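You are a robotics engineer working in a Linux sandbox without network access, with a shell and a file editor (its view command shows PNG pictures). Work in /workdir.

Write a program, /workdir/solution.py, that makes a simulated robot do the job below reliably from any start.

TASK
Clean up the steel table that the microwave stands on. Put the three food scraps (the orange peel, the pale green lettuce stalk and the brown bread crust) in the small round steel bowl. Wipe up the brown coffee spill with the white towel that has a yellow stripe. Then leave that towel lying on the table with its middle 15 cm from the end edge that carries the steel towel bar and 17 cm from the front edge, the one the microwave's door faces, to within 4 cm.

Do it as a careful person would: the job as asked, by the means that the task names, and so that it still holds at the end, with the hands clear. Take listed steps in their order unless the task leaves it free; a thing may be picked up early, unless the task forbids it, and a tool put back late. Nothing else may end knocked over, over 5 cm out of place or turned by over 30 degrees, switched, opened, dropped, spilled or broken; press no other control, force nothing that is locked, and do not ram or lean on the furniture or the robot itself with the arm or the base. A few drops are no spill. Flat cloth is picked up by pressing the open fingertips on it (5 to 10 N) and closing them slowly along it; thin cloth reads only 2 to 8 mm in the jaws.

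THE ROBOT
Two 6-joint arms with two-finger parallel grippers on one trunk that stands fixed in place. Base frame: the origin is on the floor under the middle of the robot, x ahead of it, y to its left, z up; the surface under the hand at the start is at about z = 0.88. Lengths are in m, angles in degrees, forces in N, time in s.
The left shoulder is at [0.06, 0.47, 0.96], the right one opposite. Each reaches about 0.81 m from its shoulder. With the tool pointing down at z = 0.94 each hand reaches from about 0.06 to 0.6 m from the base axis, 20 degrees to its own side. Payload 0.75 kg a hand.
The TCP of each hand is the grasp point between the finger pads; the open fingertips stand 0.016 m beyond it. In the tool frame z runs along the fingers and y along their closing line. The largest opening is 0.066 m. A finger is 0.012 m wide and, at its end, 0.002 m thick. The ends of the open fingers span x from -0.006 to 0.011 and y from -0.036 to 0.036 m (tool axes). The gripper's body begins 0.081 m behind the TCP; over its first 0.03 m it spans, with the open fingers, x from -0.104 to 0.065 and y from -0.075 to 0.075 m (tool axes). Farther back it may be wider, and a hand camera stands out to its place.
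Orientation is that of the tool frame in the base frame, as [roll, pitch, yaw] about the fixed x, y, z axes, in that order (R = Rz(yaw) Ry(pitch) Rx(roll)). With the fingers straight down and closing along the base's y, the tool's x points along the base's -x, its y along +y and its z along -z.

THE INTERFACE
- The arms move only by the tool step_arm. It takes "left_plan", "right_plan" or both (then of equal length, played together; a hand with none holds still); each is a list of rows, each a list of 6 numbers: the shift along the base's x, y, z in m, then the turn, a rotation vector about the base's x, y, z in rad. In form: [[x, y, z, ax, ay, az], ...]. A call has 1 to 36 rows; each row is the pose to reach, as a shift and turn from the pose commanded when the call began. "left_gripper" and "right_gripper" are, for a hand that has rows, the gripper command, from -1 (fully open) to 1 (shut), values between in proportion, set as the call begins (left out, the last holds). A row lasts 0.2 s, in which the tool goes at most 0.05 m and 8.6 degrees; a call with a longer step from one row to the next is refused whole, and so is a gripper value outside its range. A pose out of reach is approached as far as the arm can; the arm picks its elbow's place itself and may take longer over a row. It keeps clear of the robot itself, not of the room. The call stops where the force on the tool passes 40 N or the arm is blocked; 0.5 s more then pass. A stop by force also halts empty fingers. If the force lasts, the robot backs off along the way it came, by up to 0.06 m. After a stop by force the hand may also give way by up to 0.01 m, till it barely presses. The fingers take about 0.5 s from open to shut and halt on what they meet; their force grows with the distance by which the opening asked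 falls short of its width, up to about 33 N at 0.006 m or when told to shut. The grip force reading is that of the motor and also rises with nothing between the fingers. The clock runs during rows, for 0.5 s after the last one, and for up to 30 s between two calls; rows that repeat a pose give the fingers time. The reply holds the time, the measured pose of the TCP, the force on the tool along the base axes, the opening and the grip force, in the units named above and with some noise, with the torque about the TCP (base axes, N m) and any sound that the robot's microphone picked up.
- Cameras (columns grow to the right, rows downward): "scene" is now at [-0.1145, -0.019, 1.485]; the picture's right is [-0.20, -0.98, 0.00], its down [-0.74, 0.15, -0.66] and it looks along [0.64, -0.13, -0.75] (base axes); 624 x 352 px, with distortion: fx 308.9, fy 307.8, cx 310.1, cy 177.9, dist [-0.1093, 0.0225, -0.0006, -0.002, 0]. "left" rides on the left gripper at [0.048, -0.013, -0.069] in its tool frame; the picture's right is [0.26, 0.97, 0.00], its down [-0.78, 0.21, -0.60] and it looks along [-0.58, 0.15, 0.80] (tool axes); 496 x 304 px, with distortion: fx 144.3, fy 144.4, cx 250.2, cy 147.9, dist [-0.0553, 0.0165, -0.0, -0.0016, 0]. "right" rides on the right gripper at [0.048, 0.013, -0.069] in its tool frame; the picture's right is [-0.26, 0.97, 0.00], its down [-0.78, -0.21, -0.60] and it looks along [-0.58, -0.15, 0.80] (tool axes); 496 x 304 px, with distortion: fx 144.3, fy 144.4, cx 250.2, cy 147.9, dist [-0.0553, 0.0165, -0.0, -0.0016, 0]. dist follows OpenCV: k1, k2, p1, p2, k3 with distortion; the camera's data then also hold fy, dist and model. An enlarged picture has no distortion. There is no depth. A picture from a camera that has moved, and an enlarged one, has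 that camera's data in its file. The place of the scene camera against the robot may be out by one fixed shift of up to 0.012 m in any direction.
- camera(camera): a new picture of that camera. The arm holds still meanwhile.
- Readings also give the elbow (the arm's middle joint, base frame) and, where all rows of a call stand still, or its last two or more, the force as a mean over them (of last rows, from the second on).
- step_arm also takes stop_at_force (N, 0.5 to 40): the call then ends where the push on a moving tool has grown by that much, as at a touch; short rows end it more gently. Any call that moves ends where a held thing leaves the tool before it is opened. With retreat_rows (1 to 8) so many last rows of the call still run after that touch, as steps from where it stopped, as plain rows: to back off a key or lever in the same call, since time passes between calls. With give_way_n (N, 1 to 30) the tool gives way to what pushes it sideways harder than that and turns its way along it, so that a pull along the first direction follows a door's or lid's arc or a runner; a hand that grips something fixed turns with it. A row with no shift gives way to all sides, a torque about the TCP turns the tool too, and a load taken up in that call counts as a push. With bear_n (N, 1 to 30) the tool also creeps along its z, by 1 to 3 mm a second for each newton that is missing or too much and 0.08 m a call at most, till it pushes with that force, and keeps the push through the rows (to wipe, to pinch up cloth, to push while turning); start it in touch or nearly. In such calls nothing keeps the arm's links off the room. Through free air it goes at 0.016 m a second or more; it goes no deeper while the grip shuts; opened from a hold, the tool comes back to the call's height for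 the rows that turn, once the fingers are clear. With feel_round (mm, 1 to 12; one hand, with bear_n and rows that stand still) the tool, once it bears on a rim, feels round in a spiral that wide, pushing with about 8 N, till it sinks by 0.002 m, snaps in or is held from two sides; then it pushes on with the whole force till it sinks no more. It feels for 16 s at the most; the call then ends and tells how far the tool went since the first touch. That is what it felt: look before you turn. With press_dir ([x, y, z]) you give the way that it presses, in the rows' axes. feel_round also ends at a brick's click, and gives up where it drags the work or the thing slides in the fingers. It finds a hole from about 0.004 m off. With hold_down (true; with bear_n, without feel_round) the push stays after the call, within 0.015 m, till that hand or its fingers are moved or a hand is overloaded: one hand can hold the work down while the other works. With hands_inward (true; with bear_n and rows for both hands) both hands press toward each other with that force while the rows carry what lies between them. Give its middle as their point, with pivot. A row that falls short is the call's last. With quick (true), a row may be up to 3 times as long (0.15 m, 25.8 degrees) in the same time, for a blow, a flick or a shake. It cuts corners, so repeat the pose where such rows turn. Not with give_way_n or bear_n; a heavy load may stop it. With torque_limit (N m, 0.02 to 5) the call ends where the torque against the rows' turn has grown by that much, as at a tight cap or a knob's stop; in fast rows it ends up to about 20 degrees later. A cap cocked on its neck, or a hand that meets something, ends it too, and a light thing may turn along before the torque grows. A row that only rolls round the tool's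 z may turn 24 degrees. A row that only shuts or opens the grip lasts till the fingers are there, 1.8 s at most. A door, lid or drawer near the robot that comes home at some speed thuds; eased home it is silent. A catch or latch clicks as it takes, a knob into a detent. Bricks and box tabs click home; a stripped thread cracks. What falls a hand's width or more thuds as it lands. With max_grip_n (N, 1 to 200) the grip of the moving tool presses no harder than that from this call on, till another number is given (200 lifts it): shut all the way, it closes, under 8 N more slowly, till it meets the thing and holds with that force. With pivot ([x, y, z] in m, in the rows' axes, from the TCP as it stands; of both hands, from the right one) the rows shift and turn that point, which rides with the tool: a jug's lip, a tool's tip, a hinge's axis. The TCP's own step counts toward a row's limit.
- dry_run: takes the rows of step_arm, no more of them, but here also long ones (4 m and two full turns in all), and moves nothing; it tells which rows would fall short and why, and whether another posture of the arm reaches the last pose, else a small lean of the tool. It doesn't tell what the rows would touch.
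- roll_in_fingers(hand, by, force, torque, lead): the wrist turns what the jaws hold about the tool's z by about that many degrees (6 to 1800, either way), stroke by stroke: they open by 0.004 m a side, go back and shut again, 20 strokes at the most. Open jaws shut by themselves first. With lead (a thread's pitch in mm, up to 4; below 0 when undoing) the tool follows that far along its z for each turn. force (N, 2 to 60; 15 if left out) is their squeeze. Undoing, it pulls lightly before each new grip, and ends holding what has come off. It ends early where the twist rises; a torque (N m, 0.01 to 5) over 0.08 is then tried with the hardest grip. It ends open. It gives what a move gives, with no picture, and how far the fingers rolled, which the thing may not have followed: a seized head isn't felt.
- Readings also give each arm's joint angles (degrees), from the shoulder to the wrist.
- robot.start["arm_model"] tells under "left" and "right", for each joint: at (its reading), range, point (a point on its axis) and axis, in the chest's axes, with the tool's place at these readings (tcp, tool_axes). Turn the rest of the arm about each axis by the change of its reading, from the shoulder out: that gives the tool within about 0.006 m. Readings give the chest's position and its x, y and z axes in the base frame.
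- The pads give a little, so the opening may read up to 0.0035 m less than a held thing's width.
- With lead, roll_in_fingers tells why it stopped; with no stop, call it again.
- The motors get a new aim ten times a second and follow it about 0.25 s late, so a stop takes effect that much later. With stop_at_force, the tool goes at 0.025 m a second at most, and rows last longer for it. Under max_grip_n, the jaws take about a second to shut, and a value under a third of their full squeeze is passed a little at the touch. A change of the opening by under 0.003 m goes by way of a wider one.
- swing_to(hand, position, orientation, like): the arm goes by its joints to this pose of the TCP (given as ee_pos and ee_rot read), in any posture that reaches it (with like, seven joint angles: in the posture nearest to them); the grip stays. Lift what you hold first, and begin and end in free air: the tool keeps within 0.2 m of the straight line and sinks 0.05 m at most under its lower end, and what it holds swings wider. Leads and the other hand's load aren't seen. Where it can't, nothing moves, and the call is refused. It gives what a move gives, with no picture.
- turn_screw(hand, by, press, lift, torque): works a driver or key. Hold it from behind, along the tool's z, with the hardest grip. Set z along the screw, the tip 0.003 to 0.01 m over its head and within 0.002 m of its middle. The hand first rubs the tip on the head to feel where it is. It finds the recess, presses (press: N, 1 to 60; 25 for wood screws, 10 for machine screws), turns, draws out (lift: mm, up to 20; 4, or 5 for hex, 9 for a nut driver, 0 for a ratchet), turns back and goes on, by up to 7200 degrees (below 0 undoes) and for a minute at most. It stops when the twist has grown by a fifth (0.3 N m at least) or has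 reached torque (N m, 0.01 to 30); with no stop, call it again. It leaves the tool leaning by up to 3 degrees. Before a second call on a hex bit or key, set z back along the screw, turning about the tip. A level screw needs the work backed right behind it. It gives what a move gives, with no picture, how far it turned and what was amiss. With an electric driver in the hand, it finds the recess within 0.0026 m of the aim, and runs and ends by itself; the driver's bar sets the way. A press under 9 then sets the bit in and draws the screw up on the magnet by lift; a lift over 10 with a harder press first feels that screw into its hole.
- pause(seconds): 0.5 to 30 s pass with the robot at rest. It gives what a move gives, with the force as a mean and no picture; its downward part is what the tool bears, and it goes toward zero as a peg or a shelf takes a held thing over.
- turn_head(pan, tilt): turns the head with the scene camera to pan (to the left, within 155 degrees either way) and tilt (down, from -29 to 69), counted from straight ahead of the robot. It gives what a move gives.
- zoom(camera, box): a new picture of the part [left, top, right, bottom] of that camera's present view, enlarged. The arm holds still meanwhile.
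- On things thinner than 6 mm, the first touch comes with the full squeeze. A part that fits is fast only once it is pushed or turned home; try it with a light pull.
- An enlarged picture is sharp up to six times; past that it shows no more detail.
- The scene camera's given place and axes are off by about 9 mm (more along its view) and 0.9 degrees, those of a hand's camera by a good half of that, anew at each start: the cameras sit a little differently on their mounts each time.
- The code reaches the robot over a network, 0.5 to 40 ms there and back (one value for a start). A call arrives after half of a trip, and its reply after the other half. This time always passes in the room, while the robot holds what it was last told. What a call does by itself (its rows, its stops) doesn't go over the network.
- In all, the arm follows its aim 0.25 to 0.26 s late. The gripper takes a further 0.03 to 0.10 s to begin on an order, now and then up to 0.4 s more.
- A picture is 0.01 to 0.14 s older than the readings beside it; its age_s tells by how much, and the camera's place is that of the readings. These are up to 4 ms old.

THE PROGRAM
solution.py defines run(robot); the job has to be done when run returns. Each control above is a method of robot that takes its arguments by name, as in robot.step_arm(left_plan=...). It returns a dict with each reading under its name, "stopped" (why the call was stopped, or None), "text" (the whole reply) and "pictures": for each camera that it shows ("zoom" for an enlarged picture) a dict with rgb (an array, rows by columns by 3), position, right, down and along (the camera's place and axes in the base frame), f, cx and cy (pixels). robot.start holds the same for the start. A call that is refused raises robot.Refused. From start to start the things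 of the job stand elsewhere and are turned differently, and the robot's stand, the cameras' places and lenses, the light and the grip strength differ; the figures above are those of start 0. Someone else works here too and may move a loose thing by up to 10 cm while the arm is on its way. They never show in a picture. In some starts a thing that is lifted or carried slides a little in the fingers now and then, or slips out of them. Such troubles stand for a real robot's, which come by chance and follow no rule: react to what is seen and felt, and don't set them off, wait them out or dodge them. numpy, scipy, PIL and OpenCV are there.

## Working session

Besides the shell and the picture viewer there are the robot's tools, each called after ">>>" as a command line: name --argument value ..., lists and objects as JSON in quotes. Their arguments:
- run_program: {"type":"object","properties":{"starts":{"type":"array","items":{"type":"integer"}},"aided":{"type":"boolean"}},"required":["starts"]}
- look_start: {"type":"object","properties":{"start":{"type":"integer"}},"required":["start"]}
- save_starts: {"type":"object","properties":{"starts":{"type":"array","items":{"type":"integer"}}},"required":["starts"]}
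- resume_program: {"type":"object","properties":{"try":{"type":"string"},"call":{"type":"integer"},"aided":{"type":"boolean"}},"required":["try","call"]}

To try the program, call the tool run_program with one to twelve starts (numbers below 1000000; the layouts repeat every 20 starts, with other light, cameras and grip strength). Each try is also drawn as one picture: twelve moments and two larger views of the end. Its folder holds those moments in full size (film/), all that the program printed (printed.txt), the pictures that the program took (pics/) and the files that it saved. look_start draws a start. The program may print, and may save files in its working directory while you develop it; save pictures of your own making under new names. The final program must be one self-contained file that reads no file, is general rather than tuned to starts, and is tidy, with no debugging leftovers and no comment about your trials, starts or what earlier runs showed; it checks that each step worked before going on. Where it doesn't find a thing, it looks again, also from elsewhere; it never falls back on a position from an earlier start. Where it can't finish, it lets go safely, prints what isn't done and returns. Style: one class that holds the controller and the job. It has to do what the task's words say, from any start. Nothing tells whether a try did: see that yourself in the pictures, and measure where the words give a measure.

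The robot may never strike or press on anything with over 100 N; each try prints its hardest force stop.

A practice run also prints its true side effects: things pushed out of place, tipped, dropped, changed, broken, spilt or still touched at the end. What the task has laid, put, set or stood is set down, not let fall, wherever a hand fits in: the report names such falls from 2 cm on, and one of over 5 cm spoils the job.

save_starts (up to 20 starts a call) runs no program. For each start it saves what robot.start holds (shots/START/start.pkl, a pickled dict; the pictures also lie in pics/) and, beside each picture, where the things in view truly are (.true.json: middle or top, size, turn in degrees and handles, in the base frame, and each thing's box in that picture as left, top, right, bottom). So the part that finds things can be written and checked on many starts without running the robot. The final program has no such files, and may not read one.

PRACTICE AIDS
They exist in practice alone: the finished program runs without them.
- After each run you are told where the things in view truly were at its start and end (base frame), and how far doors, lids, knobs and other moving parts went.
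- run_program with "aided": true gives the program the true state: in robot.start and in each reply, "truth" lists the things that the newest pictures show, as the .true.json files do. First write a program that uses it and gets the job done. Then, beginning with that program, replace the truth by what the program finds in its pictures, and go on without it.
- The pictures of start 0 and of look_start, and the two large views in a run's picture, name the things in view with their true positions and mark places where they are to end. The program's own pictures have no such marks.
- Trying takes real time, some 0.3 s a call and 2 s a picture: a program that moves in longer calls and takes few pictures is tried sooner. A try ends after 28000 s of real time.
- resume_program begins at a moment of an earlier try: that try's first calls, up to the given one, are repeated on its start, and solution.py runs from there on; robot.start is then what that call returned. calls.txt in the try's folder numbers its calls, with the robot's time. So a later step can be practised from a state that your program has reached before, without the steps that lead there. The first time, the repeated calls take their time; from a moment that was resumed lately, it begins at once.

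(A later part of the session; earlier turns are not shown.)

```bash
cd /workdir && cat dev/p4_look.py dev/p5_scraps.py dev/p7_job.py dev/debug_tail.py dev/build.sh dev/log.sh
```

```text
    # ------------------------------------------------------------------ looking

    def scene_picture(self, box=None):
        """A picture or an enlargement from the head, with the camera's place matched to the hands'."""
        if box is None:
            pic = self.robot.camera(camera="scene")["pictures"]["scene"]
        else:
            pic = self.robot.zoom(camera="scene", box=box)["pictures"]["zoom"]
        return dict(pic, position=pic["position"] + np.r_[self.scene_shift, 0])

    def hand_picture(self, hand):
        return self.robot.camera(camera=hand)["pictures"][hand]

    def turn_head(self, pan, tilt):
        self.readings = self.robot.turn_head(pan=float(np.clip(pan, -150, 150)), tilt=float(np.clip(tilt, 0, 68)))
        self.view = self.scene_picture()

    def face_table(self):
        toward = self.at_height(self.to_base([0.35, 0.27]), TABLE_Z) - self.view["position"]
        self.turn_head(self.bearing(toward), np.degrees(np.arctan2(-toward[2], np.linalg.norm(toward[:2]))))

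    def zoom(self, us, vs):
        """An enlargement that shows this part of the table."""
        corners = self.project(self.view, self.at_height(self.to_base(self.grid(us, vs).reshape(-1, 2)), TABLE_Z))
        size = np.array(self.view["rgb"].shape[1::-1])
        low = np.clip(corners.min(axis=0), 0, size - 40)
        high = np.clip(corners.max(axis=0), low + 30, size)
        return self.scene_picture([int(value) for value in (*low, *high)])

    def locate_table(self):
        pan, tilt = self.readings["head pan, tilt"]
        for turn, dip in [(0, tilt)] + list(itertools.product((0, 35, -35, 80, -80), (38, 25))):
            self.turn_head(pan + turn, dip)
            if not self.find_table(self.view):
                continue
            self.face_table()
            if self.find_table(self.view):
                close = self.zoom((-0.08, 0.84), (-0.03, 0.45))
                self.refine_table(close)
                self.microwave = self.find_microwave(self.view, close)
                if self.microwave is not None:
                    return
        raise Trouble("the table with the microwave was not found")

    def realign(self, correction):
        """Shift all that the head has seen, so that it agrees with a hand's camera."""
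        self.scene_shift = self.scene_shift + correction
        self.corner = self.corner + correction
        self.view = dict(self.view, position=self.view["position"] + np.r_[correction, 0])
        for thing in (self.bowl, self.towel, self.spill, *self.scraps):
            if thing is not None:
                thing["xy"] = thing["xy"] + correction
        self.aligned = True

    def loose_scraps(self, pic, hidden=False):
        """Scraps that the picture shows outside the bowl, leaving out the towel's stripe."""
        if self.bowl is not None:
            hidden = hidden | self.bowl_mask(pic, self.bowl["xy"])
        scraps = self.find_scraps(pic, hidden)
        if self.towel is None:
            return scraps
        stripe = {"xy": self.towel["xy"] - STRIPE_TO_MIDDLE * self.towel["inward"], "turn": self.towel["turn"],
                  "size": np.array([TOWEL_SIZE[0], 0.016])}
        return [scrap for scrap in scraps
                if self.slab_gap(self.at_height([scrap["xy"]], TABLE_Z), 0, stripe, 0.01) > 0.008]

    def survey(self):
        """With the arms out of the way, find the bowl, the towel and the scraps."""
        for hand in HANDS:
            self.park(hand)
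        whole = self.zoom((-0.08, 0.84), (-0.03, 0.45))
        halves = [self.zoom((-0.02, 0.44), (-0.02, 0.4)), self.zoom((0.34, 0.8), (-0.02, 0.36))]
        place, score = self.find_bowl(whole, self.to_base([0.42, 0.25]), 0.48)
        self.bowl = {"xy": place} if score > 0.4 else None
        self.towel = self.find_towel(halves[0]) or self.find_towel(whole)
        sightings = [scrap for pic in (*halves, whole) for scrap in self.loose_scraps(pic)]
        self.scraps = []
        for scrap in sorted(sightings, key=lambda scrap: not scrap["whole"]):
            if all(np.linalg.norm(scrap["xy"] - other["xy"]) > 0.028 for other in self.scraps):
                self.scraps.append(scrap)

    def check_scrap(self, hand, scrap):
        """Look at a scrap from close by; if it is not where the head saw it, it has been moved."""
        allowed = 0.02 if self.aligned else 0.05
        seen = [other for other in self.loose_scraps(self.hand_picture(hand))
                if np.linalg.norm(other["xy"] - scrap["xy"]) < allowed]
        if not seen:
            self.aligned = False
            raise Trouble("a scrap is no longer where it was")
        nearest = min(seen, key=lambda other: np.linalg.norm(other["xy"] - scrap["xy"]))
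        self.realign(nearest["xy"] - scrap["xy"])
        if nearest["whole"] and nearest["size"].prod() > 0.7 * scrap["size"].prod():
            square = scrap["size"][0] < 1.25 * scrap["size"][1]
            scrap["turn"] += self.wrap(nearest["turn"] - scrap["turn"], 90 if square else 180)

    def check_bowl(self, hand, span):
        """Find the bowl from close by, and tell how far it is from where it was thought to be."""
        pic = self.hand_picture(hand)
        place, score = max((self.find_bowl(dict(pic, position=pic["position"] + rise * UP[:3]), self.bowl["xy"], span)
                            for rise in np.linspace(-0.018, 0.018, 13)), key=lambda fit: fit[1])
        if score < 0.3:
            raise Trouble("the bowl is no longer where it was")
        moved, self.bowl["xy"] = np.linalg.norm(place - self.bowl["xy"]), place
        return moved

    # ------------------------------------------------------------------ the scraps

    def choose_scrap(self):
        """The scrap that is safest to take next, the hand for it, and whether that hand can get it into the bowl."""
        options = []
        for scrap, (hand, other) in itertools.product(self.scraps, (HANDS, HANDS[::-1])):
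            cost, pose, _ = self.plan_grasp(hand, scrap)
            if np.isinf(cost):
                continue
            load = self.load_shape(scrap, pose)
            if not self.aligned:
                cost += self.shortfall(self.gaps(hand, pose, FULL_OPENING)["furniture"], 0.1, 0.02)
            direct = self.plan_drop(hand, load)[0]
            options.append((cost + direct, scrap, hand, True))
            if direct > 12:
                detour = 10 + self.plan_drop(other, load)[0] + self.plan_relay(hand, other, scrap)[0]
                options.append((cost + detour, scrap, hand, False))
        cost, *choice = min(options, key=lambda option: option[0], default=(np.inf,))
        if np.isinf(cost):
            raise Trouble("no hand can get a scrap to the bowl")
        return choice

    def holds(self, hand):
        return self.reading(hand, "grip_width") > 0.008

    def pick_up(self, hand, scrap):
        """Line up on a scrap by the hand's camera, feel for the table, grip lightly and lift."""
        _, pose, opening = self.plan_grasp(hand, scrap)
        for _ in range(3):
            earlier = pose
            self.travel(hand, self.backed_off(pose + 0.025 * UP, 0.04 if self.aligned else 0.06), scrap)
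            self.check_scrap(hand, scrap)
            _, pose, opening = self.plan_grasp(hand, scrap, earlier)
            if pose is None:
                raise Trouble("the scrap is out of reach")
            if np.linalg.norm(pose[:2] - earlier[:2]) < 0.02 and np.abs(pose[3:] - earlier[3:]).max() < 15:
                break
        self.failed_grasps.append((hand, pose))
        if opening != self.opening[hand]:
            self.set_opening(hand, opening)
        self.follow(hand, [pose + 0.03 * UP], 0.012)
        self.settle(hand, pose + 0.03 * UP, 0.005)
        before = scrap["xy"]
        self.check_scrap(hand, scrap)
        pose[:2] += scrap["xy"] - before
        self.settle(hand, np.r_[pose[:2], self.reading(hand, "ee_pos")[2]], 0.0025)
        self.touch_down(hand, pose[2])
        if self.pose(hand)[2] > pose[2] + 0.011:
            raise Trouble("the fingers touched something above the table")
        self.set_opening(hand, 0, rows=7, max_grip_n=5)
        if not self.holds(hand):
            raise Trouble("the fingers closed on nothing")
        self.opening[hand] = float(self.reading(hand, "grip_width"))
        self.load[hand] = {"shape": self.load_shape(scrap, pose), "from": pose}
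        self.scraps = [other for other in self.scraps if other is not scrap]
        self.rise(hand, 0.022)
        self.follow(hand, [self.backed_off(pose + 0.025 * UP, 0.04)], 0.015)
        self.check_hold(hand)
        self.failed_grasps.pop()

    def check_hold(self, hand):
        if not self.holds(hand):
            raise Trouble("the scrap slipped out of the fingers")

    def let_go(self, hand, room):
        self.set_opening(hand, self.reading(hand, "grip_width") + room, rows=3)
        self.load[hand] = None

    def set_down(self, hand, pose):
        """Lay the scrap in the hand on the table."""
        self.travel(hand, self.backed_off(pose + 0.025 * UP, 0.04))
        self.follow(hand, [pose + 0.025 * UP], 0.015)
        self.settle(hand, pose + 0.025 * UP, 0.004)
        self.check_hold(hand)
        self.touch_down(hand, pose[2])
        self.let_go(hand, 0.02)
        self.rise(hand, 0.025)
        self.follow(hand, [self.backed_off(pose + 0.025 * UP, 0.04)], 0.02)

    def put_in_bowl(self, hand):
        """Find the bowl by the hand's camera, and lay the scrap in the hand on its bottom."""
        pose, span = None, 0.12
        for _ in range(4):
            cost, pose = self.plan_drop(hand, self.load[hand]["shape"], pose)
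            if np.isinf(cost):
                raise Trouble("the bowl is out of reach")
            above = np.r_[pose[:2], CARRY_Z, pose[3:]]
            if span < 0.03:
                break
            back = 0.02 + 0.055 * np.sin(np.radians(pose[4]))
            self.travel(hand, above + np.r_[-back * self.unit(pose[3]), 0.012, 0, 0])
            self.check_hold(hand)
            span = 0.12 if self.check_bowl(hand, span) > 0.025 else 0.0
        self.follow(hand, [above], 0.015)
        self.settle(hand, above)
        self.check_hold(hand)
        self.lower(hand, pose[2])
        self.check_hold(hand)
        if self.pose(hand)[2] > TABLE_Z + BOWL_HEIGHT + 0.012:
            raise Trouble("the scrap touched something above the bowl")
        self.let_go(hand, 0.012)
        self.delivered += 1
        self.rise(hand, CARRY_Z + 0.005 - self.pose(hand)[2])

    def clear_scraps(self):
        for _ in range(8):
            self.survey()
            if not self.scraps:
                return
            scrap, hand, direct = self.choose_scrap()
            try:
                self.set_opening(hand, FULL_OPENING)
                self.pick_up(hand, scrap)
                if direct:
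                    self.put_in_bowl(hand)
                else:
                    self.set_down(hand, self.plan_relay(hand, HANDS[hand == "left"])[1])
            except Trouble as trouble:
                print(f"Trying again: {trouble}.")
                self.free_hand(hand)

    def free_hand(self, hand):
        """After a trouble: put back what the hand still holds, open it and lift it off the table."""
        if self.load[hand] is not None and self.holds(hand):
            self.rise(hand, CARRY_Z - self.pose(hand)[2] if self.pose(hand)[2] > TABLE_Z + 0.05 else 0.02)
            self.set_down(hand, self.load[hand]["from"])
        self.load[hand] = None
        if self.opening[hand] < 0.03:
            self.set_opening(hand, 0.045)
        self.rise(hand, TABLE_Z + 0.045 - self.pose(hand)[2])

    # ------------------------------------------------------------------ the job

    def run(self):
        try:
            for hand in HANDS:
                self.park(hand)
            self.locate_table()
            self.clear_scraps()
        except Trouble as trouble:
            print("Not done:", trouble)


def run(robot):
    TableCleaner(robot).run()


import time as _time, traceback as _tb
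_log=open('log.txt','w'); np.set_printoptions(precision=4,suppress=True,linewidth=250)
def LOG(*a): print(*a,file=_log,flush=True)
class _Proxy:
    def __init__(s,r): s._r=r; s.start=r.start; s.Refused=r.Refused; s.n=0
    def __getattr__(s,name):
        f=getattr(s._r,name)
        def g(**kw):
            s.n+=1; r=f(**kw)
            if name=='step_arm':
                h='left' if 'left_plan' in kw else 'right'; p=np.array(kw[h+'_plan'])
                extra=[l for l in r['text'].split('\n') if not l.startswith(('t:','left_','right_','chest','head pan','left joints','right joints'))]
                LOG(f"  #{s.n} t{r['t']:.1f} {h[0]} n{len(p)} d{(p[-1,:3]*1e3).round(0)}",{k:(round(v,2) if isinstance(v,float) else v) for k,v in kw.items() if 'plan' not in k} or '',r[h+'_ee_pos'],r[h+'_ee_rot'],'F',r[h+'_contact_force'],'w',r[h+'_grip_width'],r[h+'_grip_force'],'STOP '+str(r['stopped'])[:75] if r['stopped'] else '',' '.join(x for x in extra if not x.startswith('stopped'))[:160])
            else: LOG(f"  #{s.n} {name} {kw}")
            if name in('camera','zoom'):
                import json as _j
                for k,p in r['pictures'].items():
                    cv2.imwrite(f'c{s.n:03d}_{k}.png',p['rgb'][...,::-1]); _j.dump({a:(b.tolist() if isinstance(b,np.ndarray) else b) for a,b in p.items() if a!='rgb'},open(f'c{s.n:03d}_{k}.json','w'))
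            if name in('camera','zoom') and r.get('truth'):
                LOG('      truth',[(t['name'][:6],t['centre'],t.get('yaw')) for t in r['truth'] if 'micro' not in t['name']])
            return r
        return g
def _short(x):
    if isinstance(x,dict): return 'pic' if 'rgb' in x else {k:_short(v) for k,v in x.items() if k not in('shape','inward')}
    if isinstance(x,(list,tuple)): return [_short(v) for v in x]
    if isinstance(x,np.ndarray): return x.round(4).tolist() if x.size<8 else f'arr{x.shape}'
    if isinstance(x,(float,np.floating)): return round(float(x),4)
    if isinstance(x,np.bool_): return bool(x)
    return x
def _trace(name,after=None):
    f=getattr(TableCleaner,name,None)
    if f is None: return
    def g(self,*a,**k):
        try: r=f(self,*a,**k)
        except Trouble as e:
            LOG(name,'TROUBLE',e); raise
        LOG(name,_short(a),'->',_short(r),_short(after(self)) if after else ''); return r
    setattr(TableCleaner,name,g)
_trace('locate_table',lambda s:(s.corner,s.axes[1],s.microwave)); _trace('survey',lambda s:(s.bowl,s.towel,s.scraps))
_trace('check_bowl',lambda s:s.bowl); _trace('check_scrap',lambda s:s.scene_shift)
for _n in 'choose_scrap pick_up put_in_bowl set_down free_hand travel pinch_towel find_stain find_towel release_towel plan_towel search'.split(): _trace(_n)
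def run(robot):
    t=_time.time(); p=_Proxy(robot); c=TableCleaner(p)
    try: c.run()
    except Exception: print(_tb.format_exc()[-900:])
    print('real',round(_time.time()-t),'sim',c.readings['t'],'calls',p.n)
#!/bin/bash
cd /workdir; cat dev/p[0-9]_*.py > solution.py
if [ "$1" != final ]; then cat dev/debug_tail.py >> solution.py; [ -n "$1" ] && cat $1 >> solution.py; fi
python3 -m py_compile solution.py && wc -l solution.py
#!/bin/bash
# usage: log.sh run from to  (call numbers)
awk -v a=$2 -v b=$3 '/^  #/{n=substr($1,2)+0} n>=a&&n<=b' /workdir/runs/$1/log.txt | grep -v -E '^      truth|find_towel|#[0-9]+ (zoom|camera)' | sed -E "s/, 'size': \[[0-9., ]*\], 'whole': True, 'green': (True|False)//g; s/ -> None//; s/'xy': //g; s/'turn': //g" | cut -c1-${4:-210}
```

```bash
cd /workdir && cat dev/an_play.py dev/x_play.py dev/util.py dev/test_plan.py dev/truth.py; ls runs
```

```text
import sys; sys.path.insert(0,'dev')
from test_plan import *
c,T=world(0)
def joints(p,h='left'):
    f=c.tool_axes(p)[2]; w=p[:3]-0.2*f-c.shoulder[h]; s=np.linalg.norm(w)
    rise=np.degrees(np.arcsin(w[2]/s)+np.arccos(np.clip((0.306**2+s*s-0.09)/(2*0.306*s),-1,1)))
    el=np.degrees(np.arccos(np.clip((0.306**2+0.09-s*s)/(2*0.306*0.3),-1,1)))
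    fore=rise-(180-el)
    return np.array([c.bearing(w),rise,el,p[4]-90-fore])
np.set_printoptions(precision=1,suppress=True,linewidth=200,sign='+')
D={s:pickle.load(open(f'runs/012_start{s}/play.pkl','rb')) for s in (0,3,5)}
for i in range(len(D[0])):
    a,g=D[0][i][:2]
    print(f'r{np.linalg.norm(g[:2]-c.shoulder["left"][:2]):.2f} z{g[2]:.2f} dq',joints(g)-joints(a),*[f'| {joints(D[s][i][2])-joints(D[s][i][1])} z{(D[s][i][2][2]-D[s][i][1][2])*1e3:+.0f}' for s in D])

def run(robot):
    import pickle
    c=TableCleaner(robot); rng=np.random.default_rng(0); out=[]
    h='left'; c.park('right')
    aim=c.pose(h); aimR=c.rotation(h); S=c.shoulder[h]
    az0=c.azimuth(h,aim)
    def go(goal):
        nonlocal aim,aimR
        poses=c.in_steps([aim,goal],0.035)
        R=Rotation.from_matrix(c.tool_axes(poses).transpose(0,2,1))
        st=c.play(h,np.column_stack([poses[:,:3]-aim[:3],(R*aimR.inv()).as_rotvec()]))
        out.append((aim.copy(),goal.copy(),c.pose(h),c.readings['left_joint angles'],c.readings['left_contact_force'],c.readings['left_ft_torque'],st,'out of reach' in c.readings['text']))
        aim=goal; aimR=R[-1]
    def P(r,z,az,lean): return np.r_[S[:2]+r*c.unit(az),z,az,lean]
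    go(P(0.3,1.12,az0,0)); go(P(0.3,1.12,-85,0))
    for r,lean in ((0.33,0),(0.5,0),(0.6,24),(0.7,46)):
        go(P(r-0.04,1.02,-85,lean))
        for dr,z,az in ((0,1.02,-85),(0,0.99,-85),(0,1.02,-85),(-0.03,1.02,-85),(0,1.02,-85),(-0.03,1.02,-85),(-0.03,0.99,-85),(-0.03,0.99,-82),(-0.03,0.99,-85),(-0.03,1.02,-85),(-0.03,1.02,-85)):
            go(P(r+dr,z,az,lean))
    go(P(0.3,1.12,-85,0))
    pickle.dump(out,open('play.pkl','wb'))
import json,numpy as np,cv2,pickle,glob,os
from PIL import Image
def load(path):
    d=json.load(open(path.replace('.png','.json')))
    pic={k:(np.array(v) if isinstance(v,list) else v) for k,v in d.items()}
    pic['rgb']=np.array(Image.open(path).convert('RGB'))
    return pic
def cleaner(parts=None):
    src=''.join(open(p).read() for p in sorted(glob.glob('/workdir/dev/p[0-9]_*.py')))
    ns={}; exec(compile(src,'joined','exec'),ns); return ns
def tile(ims,cols,out):
    h=max(i.shape[0] for i in ims); w=max(i.shape[1] for i in ims)
    rows=(len(ims)+cols-1)//cols
    big=np.zeros((rows*h,cols*w,3),np.uint8)
    for k,i in enumerate(ims): big[k//cols*h:k//cols*h+i.shape[0],k%cols*w:k%cols*w+i.shape[1]]=i
    Image.fromarray(big).save(out)
def rep(c,T,scraps):
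    out=[]
    for x in scraps:
        n=min(['orange peel','lettuce stalk','bread crust'],key=lambda n:np.linalg.norm(x['xy']-T[n]['centre'][:2]))
        e=(x['xy']-T[n]['centre'][:2])*1e3
        out.append(f"{n[:3] if np.linalg.norm(e)<45 else 'FALSE'} e({e[0]:.0f},{e[1]:.0f}) a{c.wrap(x['turn']-T[n]['yaw'],90):.0f} s{x['size'][0]*1e3:.0f}x{x['size'][1]*1e3:.0f} h{x.get('hue',0):.2f} p{x.get('pallor',0):.2f} f{x.get('filled',0):.2f}{'' if x['whole'] else ' cut'}")
    return ' | '.join(out)
import sys,time; sys.path.insert(0,'dev')
from util import *; from truth import truth
ns=cleaner(); UP=ns['UP']
np.set_printoptions(precision=3,suppress=True,linewidth=200)
class R: pass
def world(s):
    r=R(); r.start=pickle.load(open(f'shots/{s%20}/start.pkl','rb')); c=ns['TableCleaner'](r); T=truth(s)
    c.corner=T['corner']; c.axes=np.array([T['u'],T['v']]); c.microwave=np.array([0.372,0.346])
    c.bowl={'xy':np.array(T['soup bowl']['centre'][:2])}
    c.towel={'xy':np.array(T['yellow-striped bar towel']['centre'][:2]),'turn':c.bearing(T['v']),'size':ns['TOWEL_SIZE']}
    c.scraps=[{'name':n,'xy':np.array(T[n]['centre'][:2]),'turn':T[n]['yaw'],'size':np.array(T[n]['size'][:2])} for n in ['orange peel','lettuce stalk','bread crust']]
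    return c,T
if __name__=='__main__':
  for s in range(20):
    c,T=world(s); t=time.time(); print('start',s)
    for sc in c.scraps:
        line=f"   {sc['name'][:3]}"
        for h in ('left','right'):
            cost,p,w=c.plan_grasp(h,sc)
            if p is None: line+=f' | {h[0]} --'; continue
            g=c.gaps(h,np.array([p,p+0.025*UP]),w,sc)
            dc,dp=c.plan_drop(h,c.load_shape(sc,p))
            line+=f" | {h[0]} {cost:.1f} rel{p[3]-c.azimuth(h,p):.0f} sk{c.wrap(p[3]-sc['turn'],90):.0f} L{p[4]:.0f} w{w*1e3:.0f} f{g['furniture'].min()*1e3:.0f} b{g['bowl'].min()*1e3:.0f} l{g['low'].min()*1e3:.0f} drop {dc:.1f}"+(f" L{dp[4]:.0f} z{dp[2]:.3f}" if np.isfinite(dc) else '')
        print(line)
    rc,rp=c.plan_relay('right','left'); print('   relay',round(rc,1),rp,c.to_table(rp),'t',round(time.time()-t,1))
import json,numpy as np
def truth(s):
    T={}
    for c in ['scene','left','right']:
        for t in json.load(open(f'/workdir/shots/{s%20}/pics/000_{c}.true.json'))['things']:
            T[t['name']]=t
    tw=np.array(T['yellow-striped bar towel']['centre'][:2]); cs=np.array(T['yellow-striped bar towel']['corners'])[:,:2]
    d=cs[0]-cs[3]; a=np.radians(round(np.degrees(np.arctan2(d[1],d[0]))/45)*45)
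    v=np.array([np.cos(a),np.sin(a)]); u=np.array([-v[1],v[0]])
    T['corner']=tw-0.113*u-0.12*v; T['u']=u; T['v']=v
    return T
if __name__=='__main__':
    for s in range(20):
        T=truth(s); f=lambda n:((np.array(T[n]['centre'][:2])-T['corner'])@np.array([T['u'],T['v']]).T).round(3)
        print(s,T['corner'].round(3),T['v'].round(2),[ (n[:5],*f(n).tolist()) for n in ['orange peel','lettuce stalk','bread crust','soup bowl']])
002_start1
003_start0
004_start2
005_start2
006_start2
007_start2
008_start2
009_start17
010_start0
010_start1
010_start10
010_start11
010_start3
010_start4
010_start5
010_start6
010_start7
010_start8
011_start0
011_start2
012_start0
012_start3
012_start5
013_start0
013_start2
```

```bash
cd /workdir && dev/log.sh 013_start2 0 400 220 | head -120
```

```text
  #1 t3.9 l n17 d[-155.  234.    3.]  [0.1449, 0.7026, 1.1616] [180.0, 0.0, -110.5] F [-1.8, -10.1, -9.0] w 0.066 0.0  
  #2 t10.1 r n28 d[-129. -389.  -20.]  [0.1459, -0.7048, 1.163] [179.7, -0.3, 110.3] F [-2.0, 7.0, -9.4] w 0.066 0.2  
  #3 turn_head {'pan': 4.2, 'tilt': 55.5}
  #5 turn_head {'pan': -12.504547693932915, 'tilt': 43.19443713974367}
locate_table [] [[0.2351, -0.4842], [1.0, 0.0087], [0.3518, 0.334]]
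survey [] [{[0.2834, 0.046]}, {[0.3474, -0.3798], 178.6809, 'size': [0.18, 0.152], 'flat': True}, [{[0.4502, -0.2125], 3.0942}, {[0.445, -0.1042], 46.1225}, {[0.3167, -0.2171], 33.8059}]]
choose_scrap [] -> [{[0.3167, -0.2171], 33.8059}, 'right', True] 
  #11 t16.8 r n2 d[0. 0. 0.] {'right_gripper': -1.0} [0.1446, -0.7058, 1.1639] [179.7, -0.1, 110.0] F [-0.4, 3.3, -4.1] w 0.066 0.0  
  #12 t24.3 r n31 d[ 172.  489. -187.]  [0.3152, -0.2177, 0.9776] [180.0, 0.5, -145.8] F [-3.4, -2.9, 2.2] w 0.066 0.1  
travel ['right', [0.3167, -0.2171, 0.981, 33.8059, 0.0], {[0.3167, -0.2171], 33.8059}] 
check_scrap ['right', {[0.3214, -0.2292], 33.2743}] [0.0048, -0.0122]
  #14 t26.7 r n6 d[  6. -12. -52.]  [0.3218, -0.2284, 0.9264] [179.9, 0.0, -146.9] F [0.0, 1.6, 5.2] w 0.066 0.1  
check_scrap ['right', {[0.3215, -0.2293], 32.6172}] [0.0048, -0.0122]
  #16 t27.8 r n3 d[  0.   0. -12.]  [0.3214, -0.2285, 0.9146] [-180.0, -0.2, -146.9] F [2.2, 1.0, 6.3] w 0.066 0.0  
  #17 t29.9 r n8 d[0. 0. 0.] {'bear_n': 2, 'press_dir': [0, 0, -1]} [0.3217, -0.2285, 0.9094] [180.0, -0.2, -147.0] F [0.5, 1.7, 4.8] w 0.066 0.0  
  #18 t31.9 r n7 d[0. 0. 0.] {'bear_n': 2, 'press_dir': [0, 0, -1]} [0.3215, -0.2287, 0.9048] [180.0, -0.2, -147.0] F [0.4, 2.1, 7.5] w 0.066 0.2  
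  #19 t33.4 r n5 d[0. 0. 0.] {'bear_n': 2, 'press_dir': [0, 0, -1]} [0.3219, -0.2284, 0.9017] [180.0, -0.1, -147.0] F [1.0, 2.6, 6.6] w 0.066 0.1  
pick_up TROUBLE the table was not felt under the fingers
  #20 t34.5 r n3 d[ 0.  0. 34.]  [0.3192, -0.2313, 0.9204] [-179.7, -2.2, -147.0] F [0.2, 0.9, -8.4] w 0.066 0.0  
free_hand ['right'] 
  #21 t41.1 r n30 d[-174. -474.  240.]  [0.1512, -0.7045, 1.1711] [179.8, 1.2, 110.0] F [3.6, -5.7, 7.0] w 0.066 0.0  
survey [] [{[0.2882, 0.0338]}, {[0.3521, -0.392], 178.6801, 'size': [0.18, 0.152], 'flat': True}, [{[0.455, -0.2245], 3.0954}, {[0.4498, -0.1164], 46.308}, {[0.3214, -0.2293], 33.3498}]]
choose_scrap [] -> [{[0.4498, -0.1164], 46.308}, 'right', True] 
  #25 t45.5 r n2 d[0. 0. 0.] {'right_gripper': -1.0} [0.1501, -0.7048, 1.1709] [179.7, 1.2, 109.8] F [1.9, -3.8, 4.6] w 0.066 0.1  
  #26 t53.1 r n33 d[ 285.  573. -205.]  [0.4287, -0.1313, 0.9635] [179.9, 23.6, -133.4] F [-10.9, -8.7, -0.9] w 0.066 0.0  
  #27 t54.0 r n2 d[ 7. -0.  1.]  [0.4369, -0.1297, 0.9642] [-180.0, 24.2, -133.3] F [-12.3, -9.5, -3.4] w 0.066 0.0  
travel ['right', [0.4355, -0.1314, 0.9641, 46.308, 24.0], {[0.4498, -0.1164], 46.308}] 
check_scrap ['right', {[0.4561, -0.1102], 43.7833}] [0.0111, -0.006]
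  #29 t56.1 r n5 d[ 16.  16. -34.]  [0.4543, -0.1161, 0.9296] [179.9, 23.9, -136.3] F [-10.2, -10.2, -0.2] w 0.066 0.1  
check_scrap ['right', {[0.4562, -0.1107], 43.9432}] [0.0111, -0.0066]
  #31 t57.1 r n2 d[-1.  2. -0.]  [0.4537, -0.1138, 0.9298] [179.9, 24.0, -136.3] F [-10.8, -10.7, -0.1] w 0.066 0.0  
  #32 t58.2 r n3 d[  0.   0. -18.]  [0.4557, -0.1117, 0.9162] [-180.0, 24.4, -136.3] F [2.3, 0.2, 6.0] w 0.066 0.1  
  #33 t60.3 r n8 d[0. 0. 0.] {'bear_n': 2, 'press_dir': [0, 0, -1]} [0.4555, -0.1119, 0.9098] [-180.0, 24.4, -136.3] F [0.2, -0.2, 5.1] w 0.066 0.1  
  #34 t62.0 r n6 d[0. 0. 0.] {'bear_n': 2, 'press_dir': [0, 0, -1]} [0.4557, -0.1113, 0.9039] [-180.0, 24.5, -136.3] F [1.4, 2.0, 5.6] w 0.066 0.1  
  #35 t63.3 r n4 d[0. 0. 0.] {'bear_n': 2, 'press_dir': [0, 0, -1]} [0.4556, -0.1115, 0.9014] [-179.9, 24.5, -136.3] F [2.5, 1.5, 6.0] w 0.066 0.0  
  #36 t68.0 r n7 d[0. 0. 0.] {'max_grip_n': 5, 'right_gripper': 1.0} [0.4552, -0.1116, 0.8987] [-179.9, 24.6, -136.5] F [4.1, 3.1, 6.4] w 0.0233 5.0  
  #37 t69.1 r n3 d[ 0.  0. 44.]  [0.4525, -0.1138, 0.9203] [-180.0, 22.0, -136.5] F [1.3, -0.6, -7.7] w 0.0233 5.4  
  #38 t70.9 r n5 d[-11. -11.  36.]  [0.4443, -0.1212, 0.9625] [-179.9, 24.4, -136.2] F [14.4, 11.9, 0.0] w 0.0233 4.8  
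pick_up ['right', {[0.4562, -0.1107], 43.9432}] 
  #39 t74.0 r n11 d[-159.  124.   12.]  [0.2873, -0.0007, 0.99] [179.2, 21.7, -85.6] F [-8.5, -14.6, -4.0] w 0.0233 5.3  
travel ['right', [0.2858, 0.003, 0.987, 95.2817, 20.0]] 
check_bowl ['right', 0.12] -> 0.0165 {[0.2906, 0.0554]}
  #41 t76.2 r n6 d[ -9.  58. -14.]  [0.2772, 0.0579, 0.9752] [-179.8, 19.9, -82.8] F [-9.3, -18.8, -5.6] w 0.0233 4.8  
  #42 t77.5 r n4 d[  0.   0. -20.]  [0.2778, 0.0588, 0.9598] [-179.5, 20.1, -82.9] F [1.6, 2.5, 5.8] w 0.0233 4.9  
  #43 t80.8 r n12 d[  0.   0. -51.] {'stop_at_force': 7} [0.2768, 0.0589, 0.915] [-179.6, 20.2, -82.8] F [-4.3, -10.8, -2.9] w 0.0233 5.2 STOP stopped in row 12 (right hand): the force on the tool changed by as much as 
  #44 t82.9 r n3 d[0. 0. 0.] {'right_gripper': -0.07} [0.2772, 0.0587, 0.9152] [-179.5, 20.1, -82.7] F [-0.6, -1.1, -0.3] w 0.0354 0.0  
  #45 t84.7 r n6 d[ 0.  0. 90.]  [0.2773, 0.0602, 0.9896] [179.2, 18.5, -83.1] F [-0.8, -2.4, -6.9] w 0.0354 0.0  
put_in_bowl ['right'] 
  #46 t92.4 r n36 d[ -56. -719.  152.]  [0.2231, -0.6597, 1.166] [-178.5, 1.1, 131.0] F [3.8, -3.7, 3.0] w 0.0354 0.0  
  #47 t93.8 r n4 d[-75. -46.  -1.]  [0.146, -0.7043, 1.1663] [-178.6, 1.3, 110.3] F [-0.6, 1.1, -1.8] w 0.0354 0.1  
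survey [] [{[0.2946, 0.0394]}, {[0.3584, -0.3863], 178.6901, 'size': [0.18, 0.152], 'flat': True}, [{[0.4614, -0.219], 3.0954}, {[0.3278, -0.2236], 33.3498}]]
choose_scrap [] -> [{[0.4614, -0.219], 3.0954}, 'right', True] 
  #51 t97.2 r n2 d[0. 0. 0.] {'right_gripper': -1.0} [0.1451, -0.705, 1.1667] [-178.6, 1.4, 110.1] F [-2.7, 2.0, -6.2] w 0.066 0.0  
  #52 t104.8 r n33 d[ 306.  485. -199.]  [0.4479, -0.2217, 0.9648] [-179.4, 11.7, -176.4] F [-11.1, -9.5, -1.8] w 0.066 0.1  
travel ['right', [0.4508, -0.2196, 0.9629, 3.0954, 12.0], {[0.4614, -0.219], 3.0954}] 
check_scrap ['right', {[0.4548, -0.2251], 3.0954}] [0.0045, -0.0126]
  #54 t106.8 r n5 d[  5.  -4. -43.]  [0.4537, -0.2205, 0.9268] [179.6, 12.8, -176.8] F [1.0, 0.7, 5.1] w 0.066 0.0  
check_scrap ['right', {[0.4501, -0.2249], 3.0954}] [-0.0001, -0.0124]
  #56 t107.8 r n2 d[-6. -4. 15.]  [0.4487, -0.2252, 0.9255] [-179.4, 11.4, -176.8] F [12.2, 10.0, -2.4] w 0.066 0.1  
  #57 t109.0 r n3 d[  0.   0. -17.]  [0.4472, -0.2265, 0.9168] [-179.9, 12.0, -176.7] F [7.2, 6.1, 2.2] w 0.066 0.0  
  #58 t111.1 r n8 d[0. 0. 0.] {'bear_n': 2, 'press_dir': [0, 0, -1]} [0.4478, -0.2262, 0.9126] [179.7, 12.7, -176.8] F [2.4, 3.3, 5.7] w 0.066 0.0  
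  #59 t113.0 r n7 d[0. 0. 0.] {'bear_n': 2, 'press_dir': [0, 0, -1]} [0.4479, -0.2264, 0.9074] [179.6, 12.8, -176.9] F [1.1, 1.6, 6.1] w 0.066 0.0  
  #60 t114.5 r n5 d[0. 0. 0.] {'bear_n': 2, 'press_dir': [0, 0, -1]} [0.4481, -0.2264, 0.9037] [179.6, 12.8, -176.8] F [2.4, 1.9, 7.2] w 0.066 0.0  
pick_up TROUBLE the table was not felt under the fingers
  #61 t115.6 r n3 d[ 0.  0. 38.]  [0.4456, -0.2287, 0.9215] [-179.1, 10.9, -176.7] F [-0.2, 0.1, -7.7] w 0.066 0.0  
free_hand ['right'] 
  #62 t122.6 r n32 d[-300. -476.  232.]  [0.151, -0.7054, 1.1708] [178.6, 1.2, 109.6] F [3.1, -6.1, 6.5] w 0.066 0.0  
survey [] [{[0.2833, 0.0336]}, {[0.3472, -0.3922], 178.6757, 'size': [0.18, 0.152], 'flat': True}, [{[0.4501, -0.2249], 3.0954}, {[0.3166, -0.2295], 33.8043}]]
choose_scrap [] -> [{[0.4501, -0.2249], 3.0954}, 'right', True] 
  #66 t126.0 r n2 d[0. 0. 0.] {'right_gripper': -1.0} [0.1501, -0.7053, 1.1711] [178.6, 1.2, 109.5] F [2.1, -4.1, 2.8] w 0.066 0.1  
  #67 t133.4 r n32 d[ 300.  480. -210.]  [0.4441, -0.2244, 0.9605] [178.9, 0.5, -87.2] F [-13.3, -7.5, -2.3] w 0.066 0.1  
  #68 t134.3 r n2 d[ 6. -0.  1.]  [0.4514, -0.2232, 0.9602] [179.2, 0.7, -87.1] F [-14.8, -7.5, -4.3] w 0.066 0.1  
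travel ['right', [0.4501, -0.2249, 0.961, 93.0954, 0.0], {[0.4501, -0.2249], 3.0954}] 
check_scrap ['right', {[0.454, -0.2189], -0.767}] [0.0037, -0.0064]
  #70 t136.2 r n4 d[  3.   4. -40.]  [0.4574, -0.2205, 0.9248] [-179.7, 0.3, -90.6] F [2.4, 1.3, 5.1] w 0.066 0.0  
check_scrap ['right', {[0.4552, -0.2214], 0.1497}] [0.0049, -0.0089]
  #72 t137.3 r n3 d[  0.   0. -11.]  [0.4578, -0.2191, 0.9136] [-179.7, 0.3, -90.6] F [2.2, 1.6, 4.7] w 0.066 0.2  
  #73 t139.4 r n8 d[0. 0. 0.] {'bear_n': 2, 'press_dir': [0, 0, -1]} [0.4571, -0.2197, 0.9069] [-179.8, 0.3, -90.6] F [2.6, 0.6, 5.7] w 0.066 0.0  
  #74 t141.2 r n6 d[0. 0. 0.] {'bear_n': 2, 'press_dir': [0, 0, -1]} [0.4574, -0.2194, 0.9024] [-179.7, 0.3, -90.6] F [2.2, 1.5, 5.4] w 0.066 0.0  
  #75 t142.5 r n4 d[0. 0. 0.] {'bear_n': 2, 'press_dir': [0, 0, -1]} [0.4572, -0.2195, 0.8989] [-179.8, 0.2, -90.6] F [-1.7, -0.8, 4.5] w 0.066 0.0  
pick_up TROUBLE the table was not felt under the fingers
  #76 t143.6 r n3 d[ 0.  0. 44.]  [0.4547, -0.2213, 0.9214] [178.3, -1.0, -90.6] F [0.4, 0.6, -7.7] w 0.066 0.0  
free_hand ['right'] 
  #77 t150.6 r n32 d[-309. -484.  232.]  [0.1508, -0.7045, 1.1714] [-177.4, 0.3, 110.3] F [3.9, -7.3, 7.1] w 0.066 0.1  
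survey [] [{[0.2883, 0.0371]}, {[0.3525, -0.3887], 178.6679, 'size': [0.18, 0.152], 'flat': True}, [{[0.4552, -0.2214], 3.0954}, {[0.3216, -0.226], 33.3498}]]
choose_scrap [] -> [{[0.4552, -0.2214], 3.0954}, 'right', True] 
  #81 t153.9 r n2 d[0. 0. 0.] {'right_gripper': -1.0} [0.1496, -0.7047, 1.1713] [-177.4, 0.3, 110.1] F [3.6, -6.8, 6.2] w 0.066 0.0  
  #82 t162.2 r n36 d[ 269.  460. -170.]  [0.4145, -0.2438, 1.0015] [-178.9, 1.4, 117.2] F [-12.0, -8.0, -4.9] w 0.066 0.0  
  #83 t163.5 r n4 d[ 37.  23. -40.]  [0.4504, -0.2207, 0.9613] [-179.1, 1.9, 93.7] F [-12.9, -8.7, -1.9] w 0.066 0.2  
travel ['right', [0.4552, -0.2214, 0.961, -86.9046, 0.0], {[0.4552, -0.2214], 3.0954}] 
check_scrap ['right', {[0.4539, -0.2267], -3.8767}] [0.0036, -0.0142]
  #85 t165.4 r n4 d[  3.  -6. -41.]  [0.4568, -0.225, 0.9239] [179.5, -0.5, 90.9] F [2.2, 2.2, 5.8] w 0.066 0.0  
check_scrap ['right', {[0.4545, -0.2229], -3.8767}] [0.0042, -0.0104]
  #87 t166.3 r n2 d[-2.  2.  2.]  [0.4557, -0.2247, 0.9226] [179.6, -0.4, 90.7] F [4.2, 1.5, 4.9] w 0.066 0.1  
  #88 t167.5 r n3 d[  0.   0. -11.]  [0.4553, -0.2247, 0.9147] [179.5, -0.5, 90.7] F [1.7, 0.6, 5.6] w 0.066 0.1  
  #89 t169.6 r n8 d[0. 0. 0.] {'bear_n': 2, 'press_dir': [0, 0, -1]} [0.4556, -0.2245, 0.9086] [179.5, -0.5, 90.7] F [1.9, 0.2, 5.5] w 0.066 0.1  
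  #90 t171.3 r n6 d[0. 0. 0.] {'bear_n': 2, 'press_dir': [0, 0, -1]} [0.4552, -0.2246, 0.9034] [179.5, -0.5, 90.7] F [1.0, 0.2, 5.8] w 0.066 0.0  
  #91 t172.8 r n5 d[0. 0. 0.] {'bear_n': 2, 'press_dir': [0, 0, -1]} [0.4555, -0.2243, 0.8987] [179.5, -0.5, 90.7] F [0.1, -0.6, 4.0] w 0.066 0.0  
pick_up TROUBLE the table was not felt under the fingers
  #92 t173.9 r n3 d[ 0.  0. 44.]  [0.453, -0.2258, 0.9211] [-178.5, 0.7, 90.7] F [1.2, -0.1, -7.2] w 0.066 0.0  
free_hand ['right'] 
  #93 t181.7 r n36 d[-208. -409.  232.]  [0.252, -0.6334, 1.1712] [177.6, -2.8, 138.4] F [8.0, -5.7, 5.2] w 0.066 0.0  
  #94 t183.2 r n5 d[-99. -70.  -1.]  [0.1495, -0.7033, 1.1713] [177.5, -2.9, 110.0] F [1.2, -0.6, -2.2] w 0.066 0.0  
survey [] [{[0.2876, 0.0356]}, {[0.3514, -0.3902], 178.6686, 'size': [0.18, 0.152], 'flat': True}, [{[0.4545, -0.223], 3.0954}, {[0.3209, -0.2275], 33.3498}]]
choose_scrap [] -> [{[0.4545, -0.223], 3.0954}, 'right', True] 
  #98 t186.1 r n2 d[0. 0. 0.] {'right_gripper': -1.0} [0.1482, -0.7037, 1.1718] [177.5, -2.8, 109.8] F [1.8, -1.2, -1.5] w 0.066 0.0  
  #99 t193.6 r n33 d[ 296.  480. -208.]  [0.4401, -0.2255, 0.962] [-179.3, 12.1, -176.5] F [-10.7, -7.8, -2.3] w 0.066 0.0  
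travel ['right', [0.4439, -0.2235, 0.9629, 3.0954, 12.0], {[0.4545, -0.223], 3.0954}] 
check_scrap ['right', {[0.4523, -0.2254], 3.0954}] [0.0021, -0.0129]
  #101 t195.4 r n4 d[ 10.   0. -40.]  [0.4518, -0.2221, 0.9268] [179.7, 12.7, -176.9] F [-0.1, 1.2, 5.8] w 0.066 0.1  
check_scrap ['right', {[0.4485, -0.2247], 3.0954}] [-0.0018, -0.0122]
  #103 t196.3 r n2 d[-6. -3. 13.]  [0.4483, -0.2253, 0.9245] [-179.5, 11.6, -176.9] F [11.2, 8.9, -1.9] w 0.066 0.1  
  #104 t197.4 r n3 d[  0.   0. -16.]  [0.4471, -0.2254, 0.9178] [180.0, 12.1, -177.0] F [5.6, 3.7, 3.8] w 0.066 0.1  
  #105 t199.8 r n9 d[0. 0. 0.] {'bear_n': 2, 'press_dir': [0, 0, -1]} [0.4477, -0.225, 0.9113] [179.6, 12.7, -177.1] F [1.1, 1.4, 6.7] w 0.066 0.1  
  #106 t201.7 r n7 d[0. 0. 0.] {'bear_n': 2, 'press_dir': [0, 0, -1]} [0.4469, -0.2253, 0.9062] [179.6, 12.7, -177.1] F [1.1, 0.1, 6.1] w 0.066 0.1  
  #107 t203.2 r n5 d[0. 0. 0.] {'bear_n': 2, 'press_dir': [0, 0, -1]} [0.4476, -0.2251, 0.9031] [179.6, 12.7, -177.0] F [2.1, 0.6, 6.4] w 0.066 0.1  
pick_up TROUBLE the table was not felt under the fingers
  #108 t204.3 r n3 d[ 0.  0. 39.]  [0.445, -0.2275, 0.9212] [-179.1, 10.9, -177.1] F [0.7, -0.7, -9.0] w 0.066 0.1  
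free_hand ['right'] 
  #109 t211.3 r n32 d[-299. -477.  233.]  [0.1502, -0.7047, 1.1709] [178.4, 1.0, 109.9] F [3.8, -7.1, 8.5] w 0.066 0.0  
```

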